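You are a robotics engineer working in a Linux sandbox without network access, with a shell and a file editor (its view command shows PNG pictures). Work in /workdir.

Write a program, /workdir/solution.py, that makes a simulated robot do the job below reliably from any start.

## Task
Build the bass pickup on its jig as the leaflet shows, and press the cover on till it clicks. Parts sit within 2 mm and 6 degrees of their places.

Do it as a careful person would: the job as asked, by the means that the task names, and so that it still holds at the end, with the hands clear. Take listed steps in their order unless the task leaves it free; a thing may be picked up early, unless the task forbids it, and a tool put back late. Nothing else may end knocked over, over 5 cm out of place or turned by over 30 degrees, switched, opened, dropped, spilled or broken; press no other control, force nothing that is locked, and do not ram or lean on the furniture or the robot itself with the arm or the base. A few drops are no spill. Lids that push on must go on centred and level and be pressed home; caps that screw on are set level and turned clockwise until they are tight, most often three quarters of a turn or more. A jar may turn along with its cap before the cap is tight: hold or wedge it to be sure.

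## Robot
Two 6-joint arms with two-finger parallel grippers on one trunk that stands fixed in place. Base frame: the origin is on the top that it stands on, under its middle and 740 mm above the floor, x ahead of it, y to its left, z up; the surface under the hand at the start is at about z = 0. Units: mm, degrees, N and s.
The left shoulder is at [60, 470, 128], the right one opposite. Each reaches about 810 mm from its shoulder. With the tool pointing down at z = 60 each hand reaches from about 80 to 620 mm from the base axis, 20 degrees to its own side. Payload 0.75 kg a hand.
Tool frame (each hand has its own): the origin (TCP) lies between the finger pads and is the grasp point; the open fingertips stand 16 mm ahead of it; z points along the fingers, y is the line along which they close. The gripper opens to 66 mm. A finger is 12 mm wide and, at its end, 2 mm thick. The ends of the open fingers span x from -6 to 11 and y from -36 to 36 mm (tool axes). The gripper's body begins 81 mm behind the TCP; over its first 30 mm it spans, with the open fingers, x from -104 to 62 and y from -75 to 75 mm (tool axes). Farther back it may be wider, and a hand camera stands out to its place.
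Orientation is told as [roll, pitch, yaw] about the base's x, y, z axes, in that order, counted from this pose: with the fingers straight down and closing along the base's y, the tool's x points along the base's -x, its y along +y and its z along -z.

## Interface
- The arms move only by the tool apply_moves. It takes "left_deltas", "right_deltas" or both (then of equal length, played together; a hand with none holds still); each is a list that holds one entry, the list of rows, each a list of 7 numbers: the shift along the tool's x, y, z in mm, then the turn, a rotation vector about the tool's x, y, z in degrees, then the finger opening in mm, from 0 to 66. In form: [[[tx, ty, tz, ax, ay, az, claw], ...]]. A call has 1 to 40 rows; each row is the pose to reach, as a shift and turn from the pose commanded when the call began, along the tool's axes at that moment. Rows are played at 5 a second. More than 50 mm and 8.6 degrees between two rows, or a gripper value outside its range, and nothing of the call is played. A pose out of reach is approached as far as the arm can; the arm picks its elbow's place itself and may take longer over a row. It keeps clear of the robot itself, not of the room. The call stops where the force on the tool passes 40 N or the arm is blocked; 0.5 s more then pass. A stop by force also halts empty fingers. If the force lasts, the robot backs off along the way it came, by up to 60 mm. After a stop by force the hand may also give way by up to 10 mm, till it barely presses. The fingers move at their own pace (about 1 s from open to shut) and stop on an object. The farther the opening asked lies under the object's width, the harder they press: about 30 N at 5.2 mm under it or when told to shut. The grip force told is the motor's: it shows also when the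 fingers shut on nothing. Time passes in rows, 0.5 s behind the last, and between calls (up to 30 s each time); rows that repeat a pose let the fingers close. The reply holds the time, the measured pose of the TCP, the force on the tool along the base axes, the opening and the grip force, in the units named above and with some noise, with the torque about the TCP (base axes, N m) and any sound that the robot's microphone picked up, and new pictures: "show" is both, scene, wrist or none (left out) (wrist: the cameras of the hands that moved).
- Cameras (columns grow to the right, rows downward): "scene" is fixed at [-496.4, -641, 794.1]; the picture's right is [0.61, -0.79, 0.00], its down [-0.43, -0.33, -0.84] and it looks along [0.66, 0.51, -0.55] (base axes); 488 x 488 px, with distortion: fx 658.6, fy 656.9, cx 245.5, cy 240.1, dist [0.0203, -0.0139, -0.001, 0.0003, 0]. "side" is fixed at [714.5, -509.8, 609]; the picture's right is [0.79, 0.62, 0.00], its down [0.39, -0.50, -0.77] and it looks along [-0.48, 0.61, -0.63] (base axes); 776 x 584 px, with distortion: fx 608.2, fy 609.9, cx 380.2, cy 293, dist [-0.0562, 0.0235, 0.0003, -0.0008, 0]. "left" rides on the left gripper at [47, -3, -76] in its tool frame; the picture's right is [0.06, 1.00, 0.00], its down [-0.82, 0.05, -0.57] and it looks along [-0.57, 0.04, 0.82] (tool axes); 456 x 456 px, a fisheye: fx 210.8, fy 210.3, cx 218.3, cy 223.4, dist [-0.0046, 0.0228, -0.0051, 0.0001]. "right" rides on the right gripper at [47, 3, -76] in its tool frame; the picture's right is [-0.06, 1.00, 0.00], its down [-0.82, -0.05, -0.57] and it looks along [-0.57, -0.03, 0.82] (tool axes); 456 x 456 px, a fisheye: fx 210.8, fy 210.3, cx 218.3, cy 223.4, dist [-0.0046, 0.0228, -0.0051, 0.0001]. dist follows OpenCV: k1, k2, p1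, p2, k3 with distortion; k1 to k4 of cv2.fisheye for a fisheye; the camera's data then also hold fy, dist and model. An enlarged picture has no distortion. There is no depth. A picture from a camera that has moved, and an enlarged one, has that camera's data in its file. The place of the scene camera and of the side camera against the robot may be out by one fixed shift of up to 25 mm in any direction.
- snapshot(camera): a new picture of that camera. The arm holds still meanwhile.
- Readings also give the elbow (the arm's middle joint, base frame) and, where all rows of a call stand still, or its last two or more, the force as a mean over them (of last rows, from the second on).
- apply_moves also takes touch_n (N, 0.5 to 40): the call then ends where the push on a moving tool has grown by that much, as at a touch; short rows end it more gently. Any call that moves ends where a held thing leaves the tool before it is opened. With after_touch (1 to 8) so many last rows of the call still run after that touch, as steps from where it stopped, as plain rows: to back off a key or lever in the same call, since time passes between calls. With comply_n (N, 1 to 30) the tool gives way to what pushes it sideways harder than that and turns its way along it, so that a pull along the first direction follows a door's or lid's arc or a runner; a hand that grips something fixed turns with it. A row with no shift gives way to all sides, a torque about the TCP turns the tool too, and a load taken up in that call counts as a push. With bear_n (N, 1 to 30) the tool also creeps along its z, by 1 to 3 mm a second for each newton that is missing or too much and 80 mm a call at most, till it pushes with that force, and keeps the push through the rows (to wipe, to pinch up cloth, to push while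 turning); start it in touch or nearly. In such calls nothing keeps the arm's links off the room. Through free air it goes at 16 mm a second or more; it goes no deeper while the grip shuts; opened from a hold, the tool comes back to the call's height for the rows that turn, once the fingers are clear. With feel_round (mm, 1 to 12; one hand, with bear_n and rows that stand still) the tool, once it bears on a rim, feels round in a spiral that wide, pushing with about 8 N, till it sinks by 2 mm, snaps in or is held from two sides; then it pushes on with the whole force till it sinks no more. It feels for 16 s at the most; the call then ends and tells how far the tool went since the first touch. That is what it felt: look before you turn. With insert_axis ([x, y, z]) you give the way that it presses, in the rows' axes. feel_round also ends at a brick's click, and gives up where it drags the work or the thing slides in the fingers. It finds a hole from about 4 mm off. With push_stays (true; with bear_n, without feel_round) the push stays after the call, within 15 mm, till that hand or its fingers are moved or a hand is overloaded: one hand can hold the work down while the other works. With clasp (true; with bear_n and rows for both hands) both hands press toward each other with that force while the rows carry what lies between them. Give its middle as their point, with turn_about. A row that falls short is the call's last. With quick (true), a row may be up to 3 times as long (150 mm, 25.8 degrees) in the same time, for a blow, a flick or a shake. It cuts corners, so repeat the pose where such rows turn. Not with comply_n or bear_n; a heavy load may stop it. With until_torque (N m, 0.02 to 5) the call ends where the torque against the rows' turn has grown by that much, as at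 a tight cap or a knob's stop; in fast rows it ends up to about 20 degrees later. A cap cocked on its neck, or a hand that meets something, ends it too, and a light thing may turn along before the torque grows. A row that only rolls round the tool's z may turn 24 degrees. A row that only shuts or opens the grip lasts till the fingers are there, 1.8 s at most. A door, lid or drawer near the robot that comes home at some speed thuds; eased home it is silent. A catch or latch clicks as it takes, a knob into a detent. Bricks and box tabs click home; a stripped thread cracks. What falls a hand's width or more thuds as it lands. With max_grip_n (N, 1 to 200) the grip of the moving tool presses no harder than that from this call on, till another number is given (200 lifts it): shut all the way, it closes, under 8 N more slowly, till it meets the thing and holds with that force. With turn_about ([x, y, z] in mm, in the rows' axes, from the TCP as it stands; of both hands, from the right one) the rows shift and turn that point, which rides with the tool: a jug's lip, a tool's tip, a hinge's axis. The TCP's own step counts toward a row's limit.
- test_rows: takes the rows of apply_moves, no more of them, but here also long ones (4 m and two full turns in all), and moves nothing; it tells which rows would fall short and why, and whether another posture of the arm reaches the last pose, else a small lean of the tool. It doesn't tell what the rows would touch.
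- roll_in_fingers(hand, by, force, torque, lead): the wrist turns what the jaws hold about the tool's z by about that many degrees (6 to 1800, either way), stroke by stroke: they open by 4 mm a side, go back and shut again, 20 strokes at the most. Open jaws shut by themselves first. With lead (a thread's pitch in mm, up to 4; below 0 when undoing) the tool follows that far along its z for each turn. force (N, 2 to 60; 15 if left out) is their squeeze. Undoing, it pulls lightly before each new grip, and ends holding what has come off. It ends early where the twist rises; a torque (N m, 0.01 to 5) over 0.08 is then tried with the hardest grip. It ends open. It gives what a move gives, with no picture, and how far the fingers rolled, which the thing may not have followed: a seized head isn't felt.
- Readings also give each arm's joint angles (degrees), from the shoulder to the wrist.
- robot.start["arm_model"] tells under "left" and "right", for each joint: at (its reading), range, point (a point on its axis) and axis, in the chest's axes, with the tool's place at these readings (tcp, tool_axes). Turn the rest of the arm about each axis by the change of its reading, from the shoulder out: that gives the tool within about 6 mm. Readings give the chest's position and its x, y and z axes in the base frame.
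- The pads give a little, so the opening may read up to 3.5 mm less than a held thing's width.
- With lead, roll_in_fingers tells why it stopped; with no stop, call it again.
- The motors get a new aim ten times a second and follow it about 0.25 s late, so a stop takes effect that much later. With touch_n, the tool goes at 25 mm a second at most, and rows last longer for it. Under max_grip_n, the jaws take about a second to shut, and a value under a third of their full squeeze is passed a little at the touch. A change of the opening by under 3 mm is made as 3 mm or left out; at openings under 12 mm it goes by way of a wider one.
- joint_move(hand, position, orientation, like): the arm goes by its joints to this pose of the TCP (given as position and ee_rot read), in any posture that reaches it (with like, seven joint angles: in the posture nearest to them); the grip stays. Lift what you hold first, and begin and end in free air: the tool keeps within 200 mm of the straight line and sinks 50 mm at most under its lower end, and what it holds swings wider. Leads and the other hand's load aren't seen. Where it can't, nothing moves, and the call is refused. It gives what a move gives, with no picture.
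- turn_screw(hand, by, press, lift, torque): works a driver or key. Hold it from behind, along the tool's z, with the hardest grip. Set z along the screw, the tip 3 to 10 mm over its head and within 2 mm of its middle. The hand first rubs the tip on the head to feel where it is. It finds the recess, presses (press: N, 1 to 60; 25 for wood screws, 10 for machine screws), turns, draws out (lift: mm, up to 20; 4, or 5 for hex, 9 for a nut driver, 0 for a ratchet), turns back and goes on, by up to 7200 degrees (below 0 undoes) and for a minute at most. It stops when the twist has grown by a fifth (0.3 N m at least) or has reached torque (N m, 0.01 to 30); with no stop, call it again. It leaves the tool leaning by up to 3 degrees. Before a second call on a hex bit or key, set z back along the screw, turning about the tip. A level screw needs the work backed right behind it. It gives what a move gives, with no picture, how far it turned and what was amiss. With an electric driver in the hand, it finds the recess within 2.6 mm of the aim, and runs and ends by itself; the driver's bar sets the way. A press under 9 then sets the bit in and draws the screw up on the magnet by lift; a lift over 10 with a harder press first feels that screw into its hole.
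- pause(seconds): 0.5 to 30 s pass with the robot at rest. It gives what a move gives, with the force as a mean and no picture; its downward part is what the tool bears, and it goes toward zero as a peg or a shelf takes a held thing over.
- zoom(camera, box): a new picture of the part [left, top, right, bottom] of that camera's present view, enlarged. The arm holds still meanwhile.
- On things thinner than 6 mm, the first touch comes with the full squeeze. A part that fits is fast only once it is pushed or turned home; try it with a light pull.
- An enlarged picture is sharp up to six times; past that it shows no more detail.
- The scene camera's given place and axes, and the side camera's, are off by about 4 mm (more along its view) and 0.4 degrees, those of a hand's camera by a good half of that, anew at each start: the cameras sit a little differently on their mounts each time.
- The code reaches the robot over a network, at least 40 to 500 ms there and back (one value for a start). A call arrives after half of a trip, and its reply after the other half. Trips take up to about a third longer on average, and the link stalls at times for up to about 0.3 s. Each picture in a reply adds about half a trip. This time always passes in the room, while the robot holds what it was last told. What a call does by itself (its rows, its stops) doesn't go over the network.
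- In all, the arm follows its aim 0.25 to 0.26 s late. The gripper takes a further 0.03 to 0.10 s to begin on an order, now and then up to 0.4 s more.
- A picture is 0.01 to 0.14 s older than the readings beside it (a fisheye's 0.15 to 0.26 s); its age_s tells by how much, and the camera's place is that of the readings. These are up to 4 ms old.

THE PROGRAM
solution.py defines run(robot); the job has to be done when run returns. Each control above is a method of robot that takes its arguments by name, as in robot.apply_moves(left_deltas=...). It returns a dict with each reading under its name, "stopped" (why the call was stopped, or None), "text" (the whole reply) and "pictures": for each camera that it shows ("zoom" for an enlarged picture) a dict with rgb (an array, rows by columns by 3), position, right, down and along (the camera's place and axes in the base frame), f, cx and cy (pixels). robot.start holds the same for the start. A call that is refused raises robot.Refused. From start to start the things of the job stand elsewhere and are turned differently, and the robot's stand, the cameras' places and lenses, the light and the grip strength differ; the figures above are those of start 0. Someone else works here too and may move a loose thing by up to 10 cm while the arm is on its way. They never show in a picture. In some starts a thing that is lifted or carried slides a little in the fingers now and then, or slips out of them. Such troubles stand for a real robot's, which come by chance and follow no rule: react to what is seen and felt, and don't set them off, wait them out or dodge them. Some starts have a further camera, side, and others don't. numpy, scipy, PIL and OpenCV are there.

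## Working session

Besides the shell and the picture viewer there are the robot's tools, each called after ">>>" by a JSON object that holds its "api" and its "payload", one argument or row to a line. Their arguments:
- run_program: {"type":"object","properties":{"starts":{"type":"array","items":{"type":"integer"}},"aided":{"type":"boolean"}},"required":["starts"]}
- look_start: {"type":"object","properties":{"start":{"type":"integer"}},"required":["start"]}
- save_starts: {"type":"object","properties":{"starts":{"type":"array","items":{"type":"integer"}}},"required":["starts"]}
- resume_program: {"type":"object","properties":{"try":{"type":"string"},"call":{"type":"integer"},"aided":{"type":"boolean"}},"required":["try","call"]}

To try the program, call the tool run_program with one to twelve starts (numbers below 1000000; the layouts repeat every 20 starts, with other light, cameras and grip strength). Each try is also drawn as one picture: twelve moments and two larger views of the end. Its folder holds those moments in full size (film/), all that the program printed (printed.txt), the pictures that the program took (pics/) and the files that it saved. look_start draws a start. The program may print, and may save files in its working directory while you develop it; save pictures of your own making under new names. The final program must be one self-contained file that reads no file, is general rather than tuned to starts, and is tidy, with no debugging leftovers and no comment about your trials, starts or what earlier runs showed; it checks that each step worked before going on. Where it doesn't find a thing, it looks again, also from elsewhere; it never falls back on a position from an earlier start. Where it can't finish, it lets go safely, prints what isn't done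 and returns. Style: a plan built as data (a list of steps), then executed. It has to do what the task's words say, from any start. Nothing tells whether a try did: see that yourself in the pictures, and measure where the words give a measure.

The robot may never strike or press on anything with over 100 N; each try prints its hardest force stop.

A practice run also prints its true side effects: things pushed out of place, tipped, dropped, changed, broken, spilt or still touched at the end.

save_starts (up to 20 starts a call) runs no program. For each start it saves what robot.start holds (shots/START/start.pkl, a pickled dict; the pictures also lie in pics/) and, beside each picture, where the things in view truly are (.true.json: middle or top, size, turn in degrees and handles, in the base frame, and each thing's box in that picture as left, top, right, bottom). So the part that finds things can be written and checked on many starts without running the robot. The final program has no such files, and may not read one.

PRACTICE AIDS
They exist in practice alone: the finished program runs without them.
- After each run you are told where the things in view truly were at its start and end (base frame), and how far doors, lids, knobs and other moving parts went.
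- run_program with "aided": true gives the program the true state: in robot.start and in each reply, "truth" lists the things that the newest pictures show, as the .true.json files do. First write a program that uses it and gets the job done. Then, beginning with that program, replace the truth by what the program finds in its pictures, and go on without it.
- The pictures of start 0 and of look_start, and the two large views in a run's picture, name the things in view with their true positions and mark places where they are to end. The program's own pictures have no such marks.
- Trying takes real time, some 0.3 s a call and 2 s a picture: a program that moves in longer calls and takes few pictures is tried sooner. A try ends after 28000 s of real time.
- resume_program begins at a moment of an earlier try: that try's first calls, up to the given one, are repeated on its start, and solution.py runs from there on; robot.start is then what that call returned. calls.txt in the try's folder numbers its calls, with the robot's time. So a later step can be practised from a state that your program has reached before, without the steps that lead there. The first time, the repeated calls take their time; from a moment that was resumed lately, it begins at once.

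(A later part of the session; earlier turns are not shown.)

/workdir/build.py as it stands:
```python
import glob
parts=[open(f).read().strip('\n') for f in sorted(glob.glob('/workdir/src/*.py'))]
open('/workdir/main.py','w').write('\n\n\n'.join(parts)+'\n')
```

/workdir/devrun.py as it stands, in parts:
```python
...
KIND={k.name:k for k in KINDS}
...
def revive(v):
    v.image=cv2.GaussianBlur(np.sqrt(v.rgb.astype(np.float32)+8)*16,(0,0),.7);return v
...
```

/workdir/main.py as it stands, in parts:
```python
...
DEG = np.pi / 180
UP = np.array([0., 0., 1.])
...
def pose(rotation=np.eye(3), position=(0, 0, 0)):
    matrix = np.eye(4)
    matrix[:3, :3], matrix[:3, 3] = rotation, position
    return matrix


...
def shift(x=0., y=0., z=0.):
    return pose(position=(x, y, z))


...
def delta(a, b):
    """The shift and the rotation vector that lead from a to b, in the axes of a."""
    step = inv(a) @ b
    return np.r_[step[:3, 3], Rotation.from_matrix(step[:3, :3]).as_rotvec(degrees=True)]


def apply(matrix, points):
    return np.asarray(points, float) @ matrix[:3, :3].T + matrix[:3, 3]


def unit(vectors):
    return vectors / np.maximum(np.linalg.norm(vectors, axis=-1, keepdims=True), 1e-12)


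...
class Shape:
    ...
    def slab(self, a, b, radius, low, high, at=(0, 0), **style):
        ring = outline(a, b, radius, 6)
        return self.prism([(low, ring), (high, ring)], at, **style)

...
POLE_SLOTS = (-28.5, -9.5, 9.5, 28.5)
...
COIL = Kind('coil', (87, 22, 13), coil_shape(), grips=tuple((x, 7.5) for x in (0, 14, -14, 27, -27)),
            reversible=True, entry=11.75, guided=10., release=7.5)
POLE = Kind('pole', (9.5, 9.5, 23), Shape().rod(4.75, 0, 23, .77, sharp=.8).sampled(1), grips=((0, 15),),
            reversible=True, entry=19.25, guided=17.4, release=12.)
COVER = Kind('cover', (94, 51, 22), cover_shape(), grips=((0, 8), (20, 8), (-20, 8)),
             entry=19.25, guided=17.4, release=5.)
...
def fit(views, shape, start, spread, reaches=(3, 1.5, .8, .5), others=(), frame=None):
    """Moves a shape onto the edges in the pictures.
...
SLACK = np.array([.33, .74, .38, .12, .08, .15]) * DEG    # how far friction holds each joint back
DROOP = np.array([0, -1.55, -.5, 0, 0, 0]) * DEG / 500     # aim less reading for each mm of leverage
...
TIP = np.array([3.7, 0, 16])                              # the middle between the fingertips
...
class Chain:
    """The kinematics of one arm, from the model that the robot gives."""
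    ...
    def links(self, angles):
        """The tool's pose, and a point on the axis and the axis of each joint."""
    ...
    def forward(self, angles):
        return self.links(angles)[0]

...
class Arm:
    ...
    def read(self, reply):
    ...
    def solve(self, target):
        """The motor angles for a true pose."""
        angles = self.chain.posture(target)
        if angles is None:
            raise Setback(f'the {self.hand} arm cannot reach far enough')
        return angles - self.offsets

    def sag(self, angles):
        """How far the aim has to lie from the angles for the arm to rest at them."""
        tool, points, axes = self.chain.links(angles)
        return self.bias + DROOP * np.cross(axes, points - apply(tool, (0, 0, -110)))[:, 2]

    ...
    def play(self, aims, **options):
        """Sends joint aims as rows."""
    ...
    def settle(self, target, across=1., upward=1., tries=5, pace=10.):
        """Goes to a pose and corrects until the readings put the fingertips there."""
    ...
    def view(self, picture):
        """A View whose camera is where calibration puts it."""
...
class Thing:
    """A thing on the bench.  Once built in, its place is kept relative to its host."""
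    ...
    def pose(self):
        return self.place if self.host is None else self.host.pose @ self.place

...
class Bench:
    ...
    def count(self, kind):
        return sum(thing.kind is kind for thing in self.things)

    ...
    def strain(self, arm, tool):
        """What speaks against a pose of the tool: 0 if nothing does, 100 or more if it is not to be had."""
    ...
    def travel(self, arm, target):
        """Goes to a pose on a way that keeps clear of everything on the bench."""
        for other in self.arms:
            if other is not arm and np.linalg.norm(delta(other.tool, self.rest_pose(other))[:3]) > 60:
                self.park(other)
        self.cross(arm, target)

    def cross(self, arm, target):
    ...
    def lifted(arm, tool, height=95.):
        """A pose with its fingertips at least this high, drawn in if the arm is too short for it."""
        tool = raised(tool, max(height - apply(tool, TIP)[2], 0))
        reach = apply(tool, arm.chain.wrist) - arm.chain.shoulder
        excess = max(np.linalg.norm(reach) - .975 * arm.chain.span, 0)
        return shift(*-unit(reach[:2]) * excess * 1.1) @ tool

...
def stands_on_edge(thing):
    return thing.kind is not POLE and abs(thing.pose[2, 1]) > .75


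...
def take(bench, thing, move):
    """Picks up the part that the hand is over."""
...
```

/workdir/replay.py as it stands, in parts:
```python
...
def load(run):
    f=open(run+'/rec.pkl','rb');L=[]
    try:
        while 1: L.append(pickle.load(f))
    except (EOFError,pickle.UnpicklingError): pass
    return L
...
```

View /workdir/v/m1.jpg

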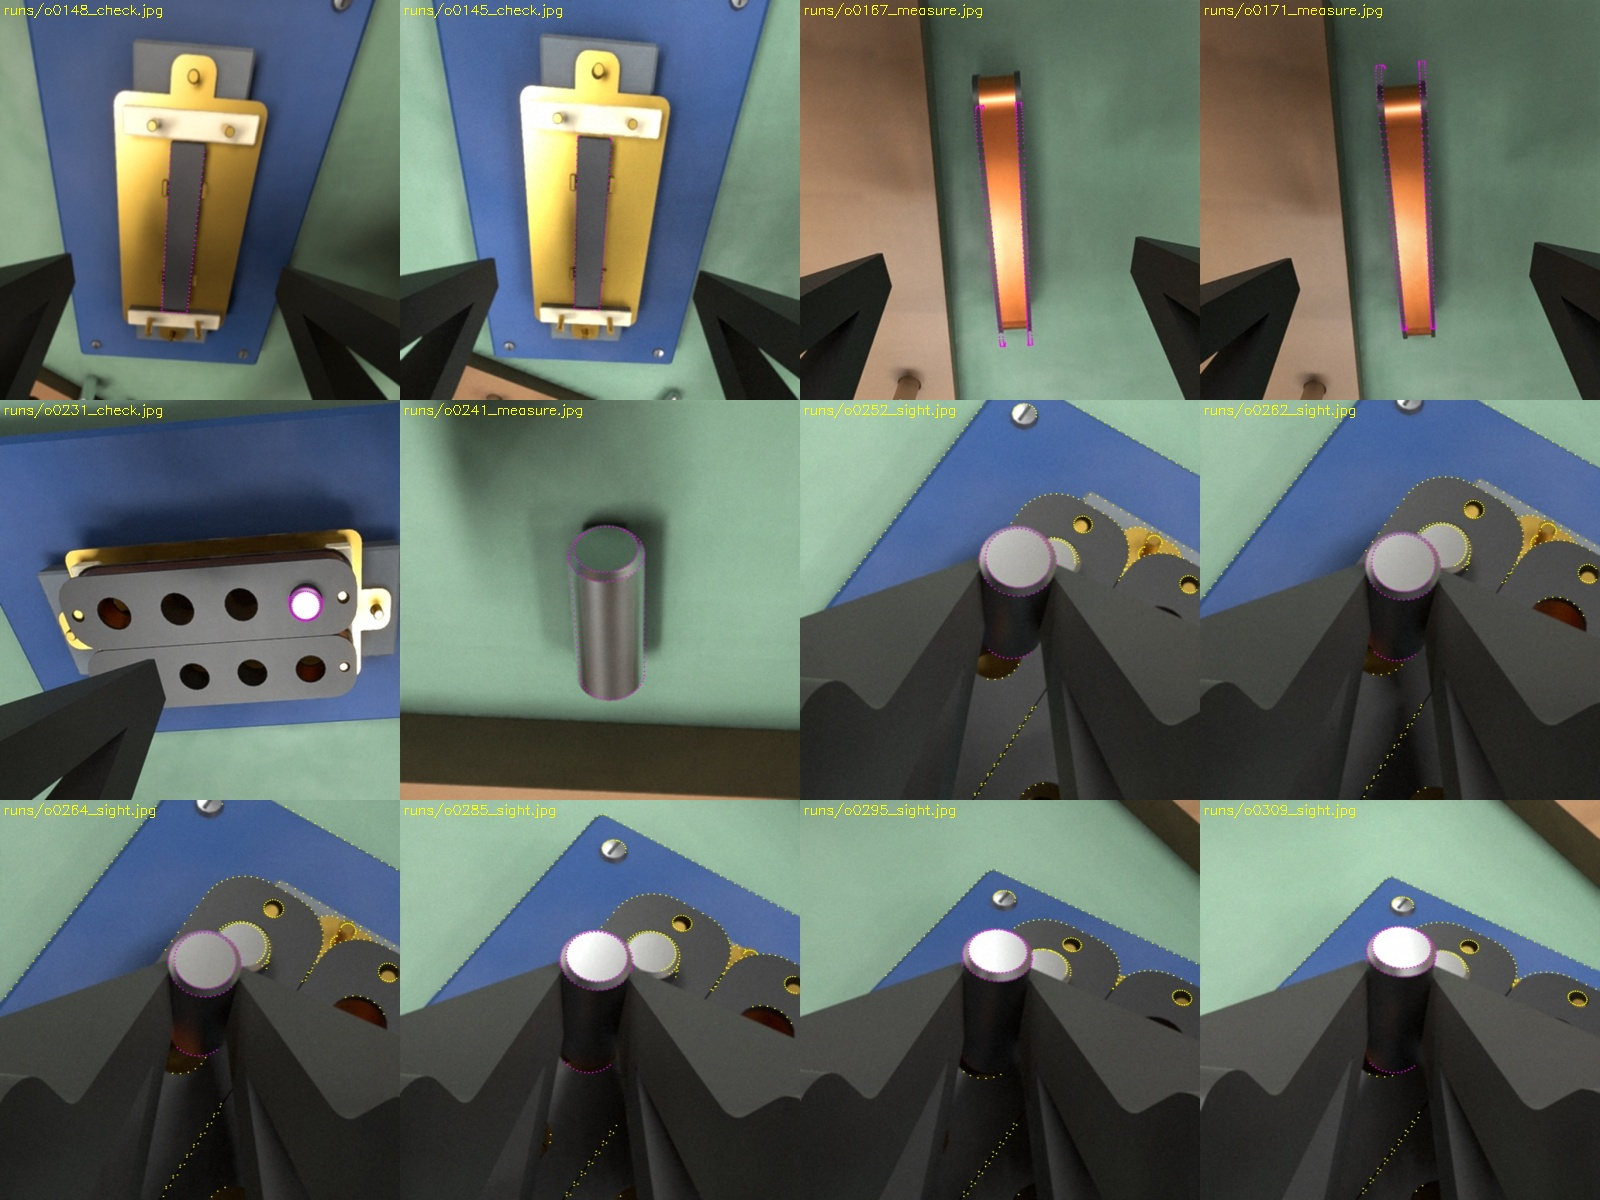

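View /workdir/runs/017_start5/film.png

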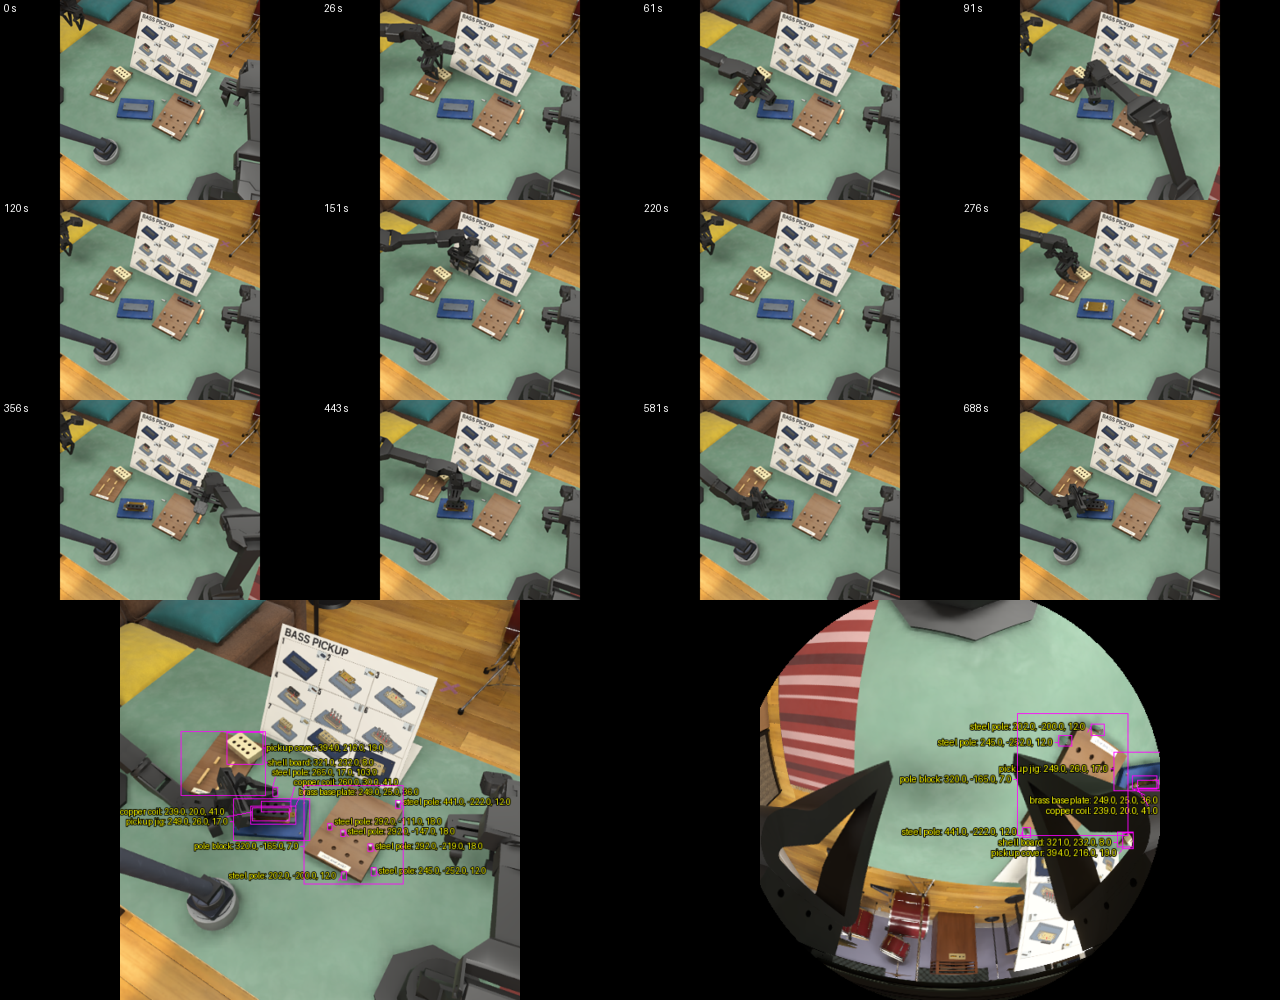

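```bash
cd /workdir && cat > an9.py <<'E'
from devrun import *
from main import *
def recs(run):
    f=open(run+'/mov.pkl','rb');out=[]
    while 1:
        try: out.append(pickle.load(f))
        except EOFError: return out
if __name__=='__main__':
    run=sys.argv[1];lo,hi=int(sys.argv[2]),int(sys.argv[3])
    st=pickle.load(open(run+'/rec.pkl','rb'));C={h:Chain(st,h) for h in('left','right')}
    for n,_,h,free,b,e,a,aim,bias in recs(run):
        if lo<=n<=hi:
            c=C[h];print(n,h[0],int(free),'want',(e-b)/DEG,'got',(a-b)/DEG,'aim-a',(aim-a)/DEG,'tip miss',apply(c.forward(a),TIP)-apply(c.forward(e),TIP), 'q',(e/DEG).round())
E
python an9.py runs/017_start3 120 134;echo; python an9.py runs/017_start5 250 285
```

```text
120 l 0 want [-0.   -2.17 -3.94 -0.03  6.11  0.08] got [ 0.07 -2.09 -4.16 -0.01  6.44  0.11] aim-a [-0.05 -2.03 -0.66 -0.07 -0.28  0.15] tip miss [-0.67 -0.09  0.47] q [67. 21. 83.  0. 74. 13.]
121 l 1 want [ 0.    2.27  2.25  0.06 -4.52 -0.14] got [ 0.19  2.61  1.93 -0.11 -4.49 -0.37] aim-a [-0.17 -0.48  0.25  0.21 -0.14  0.16] tip miss [ 0.73 -1.43 -0.66] q [ 40.   8. 114.   1.  60. 127.]
123 l 1 want [-0.16  0.74  2.9   0.42 -4.8  -0.02] got [-0.15  0.9   2.87  0.21 -4.79  0.24] aim-a [-0.33 -0.42  0.06  0.33 -0.13 -0.16] tip miss [ 0.23  0.56 -0.94] q [ 40.   9. 116.   1.  55. 127.]
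124 l 1 want [-0.01  1.07  0.78  0.26 -2.01 -0.33] got [ 0.03  1.34  0.64  0.03 -1.98 -0.02] aim-a [-0.07 -0.58  0.2   0.4  -0.15 -0.39] tip miss [ 0.55  0.09 -1.06] q [ 40.  10. 117.   1.  53. 127.]
125 l 1 want [-0.04 -0.27  0.14  0.23 -0.03 -0.31] got [-0.04 -0.66  0.28  0.37 -0.22 -0.16] aim-a [-0.12 -1.49 -0.03  0.07  0.13 -0.29] tip miss [ 0.14 -0.69  1.88] q [ 40.  10. 117.   1.  53. 127.]
126 l 1 want [-0.    0.4  -0.14 -0.14  0.2  -0.15] got [ 0.06  0.54 -0.17 -0.02  0.28 -0.43] aim-a [-0.08 -0.49 -0.63 -0.18 -0.02  0.11] tip miss [-0.83 -0.37 -0.75] q [ 40.  10. 117.   1.  53. 127.]
127 l 1 want [-0.07 -0.14  0.03 -0.13 -0.09  0.28] got [-0.03 -0.71  0.05 -0.24 -0.09  0.43] aim-a [-0.23 -1.3  -0.21  0.04 -0.08  0.03] tip miss [ 0.78 -0.56  3.37] q [ 40.  10. 117.   1.  53. 127.]
129 l 0 want [-0.   -7.08 -6.96 -0.23 14.04  0.47] got [-0.06 -7.38 -6.96 -0.23 14.11  0.42] aim-a [ 0.05 -1.52 -0.7  -0.06 -0.02  0.2 ] tip miss [0.15 0.34 1.8 ] q [ 40.   2. 110.   1.  67. 127.]
130 l 1 want [ 0.    2.29  2.29  0.07 -4.58 -0.15] got [ 0.12  2.28  2.26  0.03 -4.36  0.09] aim-a [-0.13 -0.33  0.1   0.18 -0.33 -0.39] tip miss [-0.89 -0.04  0.23] q [ 41.   8. 114.   1.  58. -52.]
132 l 1 want [-0.95  0.9   2.99  1.85 -5.56 -2.31] got [-1.07  0.94  3.22  1.99 -5.73 -2.36] aim-a [-0.22 -0.37 -0.13  0.05 -0.02 -0.14] tip miss [-0.48  0.88 -1.2 ] q [ 40.   9. 117.   3.  53. -54.]
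133 l 1 want [ 0.13  1.25  0.56 -0.04 -1.9  -0.11] got [-0.04  1.41  0.46  0.08 -1.86 -0.18] aim-a [ 0.53 -0.5   0.13 -0.15 -0.17 -0.09] tip miss [ 0.64  0.3  -0.53] q [ 40.  10. 117.   3.  51. -55.]

250 l 1 want [ -0.     6.     3.78 -11.31  -3.53  14.53] got [  0.01   6.15   3.89 -11.23  -3.6   14.7 ] aim-a [-0.03 -0.38 -0.09 -0.17 -0.32  0.03] tip miss [-0.42  0.62 -2.05] q [ 82.  16. 115. -78.  36. -68.]
253 l 1 want [-0.88  1.3   0.88 -3.17 -1.71  3.31] got [-0.82  1.37  1.13 -3.39 -1.84  3.85] aim-a [-0.41 -0.36 -0.26  0.11 -0.24 -0.4 ] tip miss [-0.96  0.71 -1.83] q [ 82.  17. 115. -80.  35. -65.]
254 l 1 want [-0.06 -0.07 -0.25  0.23  0.13 -0.54] got [-0.06 -0.06 -0.21  0.75 -0.03 -0.98] aim-a [-0.22 -1.5  -0.9  -0.32 -0.    0.09] tip miss [-0.78  0.53 -1.29] q [ 82.  17. 115. -80.  35. -65.]
256 l 1 want [-0.19 -0.01  0.7  -3.   -0.22  3.43] got [-0.23 -0.22  0.74 -2.42 -0.62  3.16] aim-a [-0.33 -0.88 -0.15 -0.71  0.1   0.36] tip miss [-1.06  0.05  0.17] q [ 82.  17. 116. -82.  34. -62.]
257 l 1 want [ 0.04  0.21 -0.04 -0.58  0.39  0.27] got [-0.06  0.15  0.05 -0.18  0.05  0.1 ] aim-a [ 0.16 -0.23 -0.74 -0.74  0.28  0.36] tip miss [-0.45  0.57 -1.04] q [ 82.  17. 116. -82.  34. -62.]
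259 l 1 want [-0.01 -0.   -0.42  1.22  0.84 -2.08] got [-0.2  -0.24 -0.52  1.09  0.48 -1.85] aim-a [ 0.13 -0.8  -0.79 -0.1   0.37 -0.32] tip miss [ 0.73 -1.26  2.42] q [ 82.  18. 115. -80.  35. -65.]
260 l 1 want [ 0.19  0.24  0.1   0.13  0.36 -0.24] got [ 0.41  0.36  0.18  0.76  0.53 -0.65] aim-a [ 0.09 -0.4  -0.25 -0.82 -0.04  0.25] tip miss [-1.76  1.19 -2.33] q [ 82.  18. 115. -80.  35. -65.]
261 l 1 want [-0.22 -0.12 -0.08 -0.63 -0.18  0.42] got [-0.2  -0.16  0.01 -1.23 -0.3   1.01] aim-a [-0.39 -1.74 -0.85  0.06  0.07 -0.38] tip miss [-0.26 -0.65  0.53] q [ 82.  18. 115. -80.  35. -65.]
263 l 0 want [-0.11  0.99  0.74 -2.3  -0.15  2.74] got [-0.14  0.55  0.43 -2.49  0.03  2.45] aim-a [-0.33  0.14  0.19 -0.13 -0.21  0.36] tip miss [ 1.14 -2.12  5.93] q [ 82.  19. 116. -83.  35. -62.]
265 l 0 want [-0.13  0.46  0.63 -0.3  -0.23  0.92] got [-0.22  0.08  0.04 -0.74 -0.08  0.66] aim-a [-0.28  0.09  0.48  0.11 -0.19  0.32] tip miss [ 1.89 -3.94  7.47] q [ 82.  19. 116. -83.  35. -61.]
269 l 1 want [ 0.01 -0.41  0.04  0.1   0.39 -0.38] got [-0.14 -0.74  0.4   0.22  0.12 -0.45] aim-a [ 0.15 -1.44 -0.71 -0.23  0.39 -0.16] tip miss [0.22 1.72 0.2 ] q [ 82.  18. 115. -82.  36. -62.]
270 l 1 want [ 0.15  0.33 -0.35 -0.12  0.27  0.07] got [ 0.11  0.41 -0.26 -0.64  0.11  0.34] aim-a [ 0.34 -0.3  -1.    0.17  0.35 -0.25] tip miss [ 0.03 -0.33 -0.62] q [ 82.  18. 115. -82.  36. -62.]
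272 l 1 want [-0.07 -0.27  0.3  -0.15  0.18 -0.22] got [-0.13 -0.57  0.29  0.23  0.2  -0.65] aim-a [-0.16 -1.41 -0.14 -0.63  0.19  0.17] tip miss [0.44 0.33 2.07] q [ 82.  18. 115. -82.  36. -62.]
273 l 1 want [ 0.06  0.3   0.02 -0.38 -0.02  0.43] got [ 0.08  0.47  0.   -0.2   0.19  0.25] aim-a [ 0.13 -0.35 -0.46 -0.49 -0.09  0.29] tip miss [ 0.36  0.79 -1.36] q [ 82.  18. 115. -82.  36. -62.]
275 l 0 want [-0.19  0.74  0.67 -2.06 -0.53  2.29] got [-0.15  0.17  0.62 -2.16  0.    2.2 ] aim-a [-0.39  0.36 -0.1  -0.27 -0.52  0.24] tip miss [ 1.33 -0.13  5.94] q [ 82.  19. 116. -84.  36. -61.]
277 l 0 want [ 0.34  1.06  1.62 -6.56  0.68  7.33] got [ 0.54  0.45  1.59 -6.38  1.48  6.99] aim-a [ 0.11  0.41 -0.12 -0.55 -0.63  0.49] tip miss [0.68 0.22 6.39] q [ 83.  20. 117. -90.  37. -54.]
281 l 1 want [ 0.61  0.02  1.88 -6.61  1.94  6.25] got [ 0.77 -0.14  1.7  -6.17  1.73  5.7 ] aim-a [ 0.14 -0.64  0.04 -0.8   0.38  0.71] tip miss [-1.71 -1.36  1.24] q [ 84.  20. 118. -96.  40. -48.]
282 l 1 want [-0.16  0.16  0.18 -0.44  0.21  0.55] got [-0.3   0.2   0.27 -0.71  0.11  0.89] aim-a [-0.28 -0.22 -0.17 -0.25  0.34  0.01] tip miss [ 0.74  0.4  -0.63] q [ 84.  20. 118. -96.  40. -48.]
284 l 0 want [-0.05  0.95  0.48 -1.68  0.13  1.92] got [ 0.04  0.57  0.54 -1.87  0.85  2.36] aim-a [-0.28  0.19 -0.14 -0.26 -0.45 -0.2 ] tip miss [1.22 0.42 4.61] q [ 84.  21. 118. -97.  40. -46.]
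```

```bash
cd /workdir && cat > an10.py <<'E'
from an9 import *
import glob
for run in sorted(glob.glob('runs/01[47]_*')):
    st=pickle.load(open(run+'/rec.pkl','rb'));C={h:Chain(st,h) for h in('left','right')}
    R_=recs(run)
    for hand in('left','right'):
        rows=[]
        for n,_,h,free,b,e,a,aim,bias in R_:
            if h!=hand or not free: continue
            tool,points,axes=C[h].links(a);lev=np.cross(axes,points-apply(tool,(0,0,-110)))[:,2]
            rows.append((a-b,aim-a,lev,e-b))
        if len(rows)<25: continue
        mv,d,lev,want=[np.array(x) for x in zip(*rows)];mv/=DEG;d/=DEG;want/=DEG
        out='%s %s n=%d '%(run[5:],hand[0],len(rows))
        for j in range(6):
            ok=(np.abs(mv[:,j])>.25)&(np.sign(mv[:,j])==np.sign(want[:,j]));s=np.sign(mv[ok,j]);L=lev[ok,j]/500
            if j==1: A=np.c_[s,s*(L-1),np.ones(ok.sum()),L-1]
            elif j==2: A=np.c_[s,np.ones(ok.sum()),L-.5]
            else: A=np.c_[s,np.ones(ok.sum())]
            x=np.linalg.lstsq(A,d[ok,j],rcond=None)[0];out+=' | %s r%.2f'%(x,np.std(A@x-d[ok,j]))
        print(out)
E
python an10.py
```

```text
014_start1 l n=51  | [ 0.12 -0.05] r0.16 | [ 0.77  0.82 -1.21 -1.36] r0.13 | [ 0.43 -0.47  0.07] r0.21 | [0.05 0.06] r0.14 | [ 0.08 -0.01] r0.21 | [ 0.06 -0.06] r0.30
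014_start18 l n=46  | [ 0.21 -0.02] r0.09 | [ 0.69  0.57 -1.26 -1.55] r0.12 | [ 0.44 -0.46  0.07] r0.18 | [0.09 0.1 ] r0.10 | [ 0.05 -0.11] r0.21 | [ 0.24 -0.05] r0.35
014_start18 r n=119  | [ 0.14 -0.17] r0.14 | [ 0.78  0.76 -1.09 -1.38] r0.13 | [ 0.3  -0.69 -0.84] r0.25 | [0.   0.04] r0.20 | [-0.05  0.05] r0.24 | [ 0.21 -0.07] r0.27
017_start3 l n=160  | [0.21 0.02] r0.13 | [ 0.81  0.97 -1.4  -1.64] r0.12 | [ 0.44 -0.38  0.57] r0.17 | [ 0.08 -0.03] r0.18 | [ 0.09 -0.11] r0.22 | [0.18 0.06] r0.24
017_start3 r n=83  | [ 0.18 -0.01] r0.03 | [ 14.5   25.41 -14.8  -25.24] r0.06 | [   3.05   71.37 -763.16] r0.11 | [0. 0.] rnan | [-0.18  0.03] r0.05 | [0.29 0.03] r0.08
017_start5 l n=83  | [ 0.16 -0.06] r0.23 | [ 0.72  0.78 -1.25 -1.57] r0.13 | [ 0.38 -0.44 -0.29] r0.20 | [ 0.11 -0.09] r0.36 | [ 0.1  -0.06] r0.22 | [ 0.12 -0.06] r0.32
017_start5 r n=56  | [0.23 0.05] r0.09 | [ 0.79  0.67 -1.28 -1.63] r0.12 | [ 0.53 -0.51 -0.91] r0.27 | [ 0.   -0.09] r0.20 | [ 0.15 -0.05] r0.21 | [ 0.34 -0.01] r0.24
numpy/_core/_methods.py:222: RuntimeWarning: Degrees of freedom <= 0 for slice
  ret = _var(a, axis=axis, dtype=dtype, out=out, ddof=ddof,
numpy/_core/_methods.py:180: RuntimeWarning: invalid value encountered in divide
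  arrmean = um.true_divide(arrmean, div, out=arrmean,
numpy/_core/_methods.py:214: RuntimeWarning: invalid value encountered in scalar divide
  ret = ret.dtype.type(ret / rcount)
```

```bash
cd /workdir && cat > ed.py <<'E'
def sub(f,a,b,n=1):
    f='/workdir/src/'+[x for x in __import__('os').listdir('/workdir/src') if x.startswith(f)][0]
    s=open(f).read(); assert s.count(a)>=1,(f,a); open(f,'w').write(s.replace(a,b) if n==0 else s.replace(a,b,n))
E
python - <<'E'
from ed import sub
f='d_'
sub(f,'''SLACK = np.array([.33, .74, .38, .12, .08, .15]) * DEG    # how far friction holds each joint back
''','''SLACK = np.array([.21, 0, .42, .08, .08, .18]) * DEG      # how far friction holds each joint back
DRAG = np.array([0, .76, 0, 0, 0, 0]) * DEG / 500         # and how much farther for each mm of leverage
''')
sub(f,'''    def sag(self, angles):
        """How far the aim has to lie from the angles for the arm to rest at them."""
        tool, points, axes = self.chain.links(angles)
        return self.bias + DROOP * np.cross(axes, points - apply(tool, (0, 0, -110)))[:, 2]
''','''    def aim_for(self, angles, sense=0.):
        """The aim at which the arm rests at these angles, if its joints arrive turning in this sense."""
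        tool, points, axes = self.chain.links(angles)
        leverage = np.cross(axes, points - apply(tool, (0, 0, -110)))[:, 2]
        return angles + self.bias + DROOP * leverage + (SLACK + DRAG * leverage) * np.clip(sense, -1, 1)
''')
sub(f,'''        aim = self.solve(target)
        aim = aim + self.sag(aim)
''','''        aim = self.aim_for(self.solve(target))
''')
sub(f,'''            lead = SLACK * np.clip((end - begin) / (.12 * DEG), -1, 1)
            aims += [angles + self.sag(angles) + lead for angles in path]
''','''            aims += [self.aim_for(angles, (end - begin) / (.12 * DEG)) for angles in path]
''')
sub(f,'''        leads = SLACK * np.clip(np.diff(path, axis=0) / (.02 * DEG), -1, 1)
        self.play([angles + self.sag(angles) + lead for angles, lead in zip(path[1:], leads)])
''','''        self.play([self.aim_for(after, (after - before) / (.02 * DEG)) for before, after in zip(path, path[1:])])
''')
sub(f,'''        angles = self.solve(target)
        self.play(np.linspace(self.aim, angles + self.sag(angles), 5)[1:])
''','''        self.play(np.linspace(self.aim, self.aim_for(self.solve(target)), 5)[1:])
''')
f='b_'
sub(f,'shape.slab(42.5, 10, 8.15, 1.5, 11.5, weight=0)','shape.slab(42.5, 10, 8.15, .5, 12.5)')
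sub(f,'''    reversible: bool = False ''','''    relief: float = 1.         # how far a picture from above tells its height and slant
    reversible: bool = False ''')
sub(f,'reversible=True, entry=2.65','relief=.06, reversible=True, entry=2.65')
sub(f,'''how far above its seat it is let go
''','''how far above its seat it is let go

    def spread(self, *values):
        """The room for a fit, in axes with z upward, narrowed where the pictures tell little."""
        return np.multiply(values, (1, 1, self.relief, self.relief, self.relief, 1))
''')
sub('h_','(4, 4, lean, lean / 3, lean, 3), (4, 3, 2, 1.5),\n','kind.spread(4, 4, lean, lean / 3, lean, 3), (4, 3, 2, 1.5),\n')
f='j_'
sub(f,'starts, (8, 8, 1.5, 1.5, 1.5, 4), others','starts, kind.spread(8, 8, 1.5, 1.5, 1.5, 4), others')
sub(f,'''    for radius, turns in ((radius, (-4, 0, 4)), (10, range(-24, 25, 4))):
''','''    slight = (radius if kind.relief == 1 else 0, (-4, 0, 4), kind.spread(2, .7, 2, 1, 4, 1))
    for radius, turns, spread in (slight, (10, range(-24, 25, 4), (3, .7, 3, 1, 4, 1))):
''')
sub(f,'[start] + starts, (2, .7, 2, 1, 4, 1), frame','[start] + starts, spread, frame')
sub(f,'arm.settle(tool, .8, .8, 4, 5)','arm.settle(tool, .9, .8, 6, 5)')
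f='k_'
sub(f,'np.arange(0, kind.entry + 3, 3)','np.arange(0, kind.entry, 3)')
sub(f,'else (1, 1, 5, 3, 3, 1)','else kind.spread(1, 1, 5, 3, 3, 1)')
sub(f,'off[2] < (2.5 if kind is COVER else 1.9)','off[2] < {COVER: 2.6, POLE: 3.2}.get(kind, 1.9)')
f='i_'
sub(f,'[-40, 40, 45, 50] * (kind is POLE)','[35, 40, 45] * (kind is POLE)')
sub(f,'''    for take in takes * (not on_edge):
        if take.cost <''','''    for take in takes:
        if take.hold.tool[2, 2] < -.85 and take.cost <''')
sub(f,'''    on_edge, moves, placings = stands_on_edge(thing), [], {}''','''    moves, placings = [], {}''')
sub(f,'if on_edge else spot','if stands_on_edge(thing) else spot')
sub('f_','''                + np.interp(angles[4] / DEG, (10, 20, 35), (100, 10, 0))''','''                + np.interp(angles[4] / DEG, (10, 20, 35), (100, 10, 0)) + max(abs(angles[3]) / DEG - 30, 0) / 10''')
E
python build.py; cat > an11.py <<'E'
from devrun import *
from main import *
import glob
for f in sorted(glob.glob(sys.argv[1]+'/k*_inspect.pkl')):
    view,(name,due),others=pickle.load(open(f,'rb'));revive(view);kind=KIND[name];others=[(KIND[n].shape,a) for n,a in others]
    if kind is not POLE: continue
    coil=min([a for s,a in others if s is COIL.shape],key=lambda a:abs((inv(a)@due)[1,3]))
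    for x in POLE_SLOTS:
        d=coil@shift(x,0,-6.25)
        oth=[(s,a) for s,a in others if not(s is POLE.shape and np.linalg.norm(a[:3,3]-d[:3,3])<4)]
        fits=[fit([view],kind.shape,d@shift(z=h),(.3,.3,12,1,1,.01),(2,1.5,.8,.5),oth) for h in np.arange(0,kind.entry,3)]
        print(f[-17:-12],x,'*' if np.linalg.norm(d[:3,3]-due[:3,3])<3 else ' ',' '.join('%.2f/%.1f'%(q,delta(d,a)[2]) for a,q in fits), 'ang %.0f'%(np.degrees(np.arccos(unit(view.pose[:3,3]-d[:3,3]-23*UP)[2]))))
E
python an11.py runs/017_start5; python plan0.py 5 6 8 9 10 13 14 19
```

```text
k0231 -28.5 * 0.67/2.0 0.69/2.1 0.71/2.3 0.35/2.7 0.23/12.5 0.25/13.9 0.22/14.9 ang 19
k0231 -9.5   0.49/-1.9 0.49/-1.9 0.17/6.4 0.20/11.4 0.25/12.9 0.18/14.3 0.17/14.6 ang 21
k0231 9.5   0.48/-2.2 0.38/-2.0 0.16/5.2 0.17/12.3 0.23/12.8 0.18/13.7 0.17/14.7 ang 25
k0231 28.5   0.24/0.2 0.23/0.7 0.16/6.7 0.29/12.0 0.30/12.2 0.24/13.3 0.25/18.0 ang 31
k0238 -28.5 * 0.59/0.8 0.63/1.5 0.31/3.8 0.31/1.9 0.25/13.4 0.20/14.2 0.17/14.8 ang 18
k0238 -9.5   0.49/-2.0 0.23/2.1 0.17/6.1 0.20/11.9 0.20/13.0 0.20/14.5 0.18/15.4 ang 20
k0238 9.5   0.50/-2.2 0.49/-2.2 0.14/5.6 0.19/11.9 0.22/13.4 0.18/14.1 0.17/14.7 ang 24
k0238 28.5   0.21/-0.4 0.23/1.1 0.12/6.3 0.29/12.4 0.32/12.6 0.26/13.0 0.26/16.7 ang 30
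5 jig [249.  26.] -64: base:L0 ferr:L0 coil:R2/-10 coil:R35->[145 -50]:L1 pole:R2/-10 pole:R1 pole FAIL pole:R0 pole:R3/-20 pole:R2/-10 pole:R2/-10 pole:R1 cove:L0 13s
6 jig [267.  57.] -64: base:L0 ferr:L0 coil:R4/-20 coil:R46->[120 -50]:L0 pole:L3/-20 pole:R3/-20 pole:L80/40->[195   0]:L0 pole:R3/-10 pole:R3/-20 pole:R3/-20 pole:R2/-10 pole:R2/-10 cove:L0 12s
8 jig [295. -14.] 110: base:L2/-10 ferr:L2/-10 coil:R0 coil:R2/10 pole:R3/-10 pole:R95/40o5->[220 -75]:R0 pole:R0 pole:R2/-10 pole:R0 pole:R0 pole:R1 pole:R99/40->[195 -50]:L1 cove:L2/-10 16s
9 jig [287.  39.] -168: base:L0 ferr:L0 coil:R3/-10 coil:R4/-20 pole:R3/-20 pole:R2/-10 pole:L2/-10 pole:R2/-10 pole:R4/-20 pole:R3/-20 pole:R96/40->[195 -50]:L1 pole:R2/-10 cove:L0 10s
10 jig [288.  85.] 177: base:L0 ferr:L0 coil:R9/-30 coil:R26->[245 -25]:L0 pole:L3/-10 pole:R4/-20 pole:L3/-20 pole:R3/-20 pole:R4/-30 pole:R4/-30 pole:R75/40->[220 -50]:L2/-10 pole:R4/-30 cove:L0 13s
13 jig [228. -20.] -135: base:L0 ferr:L0 coil:R0 coil:R0 pole:R0 pole:R0 pole:R0 pole:R0 pole:R0 pole:R0 pole FAIL pole:R0 cove:L0 5s
14 jig [275.  25.] -98: base:L0 ferr:L0 coil:R2/-10 coil:R2/-10 pole:R3/-20 pole:R2/-10 pole:R2/-10 pole:R0 pole:R3/-20 pole:R2/-10 pole:R1 pole:R81/40->[170 -75]:R0 cove:L0 10s
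19 jig [220.  40.] -90: base:L0 ferr:L0 coil:R2/-10 coil:R2/-10 pole:R3/-20 pole:L3 pole:R1 pole:R0 pole:R3/-10 pole:R2/-10 pole:R118/40->[120 -50]:L0 pole:R0 cove:L0 9s
```

```bash
cd /workdir && python - <<'E'
from ed import sub
sub('f_','''((35, 56), (-12, 12), (-97, -76)), ((-122, -65), (-26, 26), (-140, -93)),
             ((-45, 45), (-45, 45), (-240, -110)))''','''((35, 60), (-14, 14), (-97, -76)), ((-104, -65), (-26, 26), (-140, -93)),
             ((-122, -104), (-26, 26), (-140, -112)), ((-45, 45), (-45, 45), (-240, -110)))''')
sub('i_','[35, 40, 45] * (kind is POLE)','[-50, -45, 40, 45] * (kind is POLE)')
sub('i_','takes[:4]','takes[:5]')
f='k_'
sub(f,'''    kind, due = thing.kind, Thing(thing.kind, host.pose @ seat)
''','''    kind, due = thing.kind, Thing(thing.kind, host.pose @ seat)
    eye = due.middle + 140 * UP + 95 * unit(arm.tool[:3, 0] * (1, 1, 0))
    slanting = bench.lifted(arm, shift(*eye - (arm.tool @ arm.mount)[:3, 3]) @ arm.tool, 78)
    if bench.strain(arm, slanting) < 40:
        bench.travel(arm, slanting)
''')
sub(f,'''    if quality < .45 or delta(due, at)[2] < -2.5:''','''    if quality < .45 or delta(due, at)[2] < (-1.5 if kind is POLE else -3):''')
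E
python build.py;(python plan0.py 5 6 8 9 & python plan0.py 10 13 14 19; wait)
```

```text
10 jig [288.  85.] 177: base:L0 ferr:L0 coil:R9/-30 coil:R26->[245 -25]:L0 pole:L3/-10 pole:R4/-20 pole:L3/-20 pole:R3/-20 pole:R4/-30 pole:R4/-30 pole:R55/-50->[220 -50]:L2/-10 pole:R4/-30 cove:L0 14s
5 jig [249.  26.] -64: base:L0 ferr:L0 coil:R2/-10 coil:R35->[145 -50]:L1 pole:R2/-10 pole:R1 pole:R81/45->[195 -50]:R0 pole:R0 pole:R3/-20 pole:R2/-10 pole:R2/-10 pole:R1 cove:L0 14s
13 jig [228. -20.] -135: base:L0 ferr:L0 coil:R0 coil:R0 pole:R0 pole:R0 pole:R0 pole:R0 pole:R0 pole:R0 pole FAIL pole:R0 cove:L0 5s
6 jig [267.  57.] -64: base:L0 ferr:L0 coil:R4/-20 coil:R46->[120 -50]:L0 pole:L3/-20 pole:R3/-20 pole:L74/45->[195   0]:L0 pole:R3/-10 pole:R3/-20 pole:R3/-20 pole:R2/-10 pole:R2/-10 cove:L0 12s
14 jig [275.  25.] -98: base:L0 ferr:L0 coil:R2/-10 coil:R2/-10 pole:R3/-20 pole:R2/-10 pole:R2/-10 pole:R0 pole:R3/-20 pole:R2/-10 pole:R1 pole:R63/-50->[170 -75]:R0 cove:L0 11s
19 jig [220.  40.] -90: base:L0 ferr:L0 coil:R2/-10 coil:R2/-10 pole:R3/-20 pole:L3 pole:R1 pole:R0 pole:R3/-10 pole:R2/-10 pole:R98/40->[120 -50]:L0 pole:R0 cove:L0 9s
8 jig [295. -14.] 110: base:L2/-10 ferr:L2/-10 coil:R0 coil:R2/10 pole:R3/-10 pole:R90/40o5->[195 -75]:R0 pole:R0 pole:R2/-10 pole:R0 pole:R0 pole:R1 pole:R93/45->[195 -75]:R2/-10 cove:L2/-10 15s
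9 jig [287.  39.] -168: base:L0 ferr:L0 coil:R3/-10 coil:R4/-20 pole:R3/-20 pole:R2/-10 pole:L2/-10 pole:R2/-10 pole:R4/-20 pole:R3/-20 pole:R92/45->[195 -50]:L1 pole:R2/-10 cove:L0 10s
```

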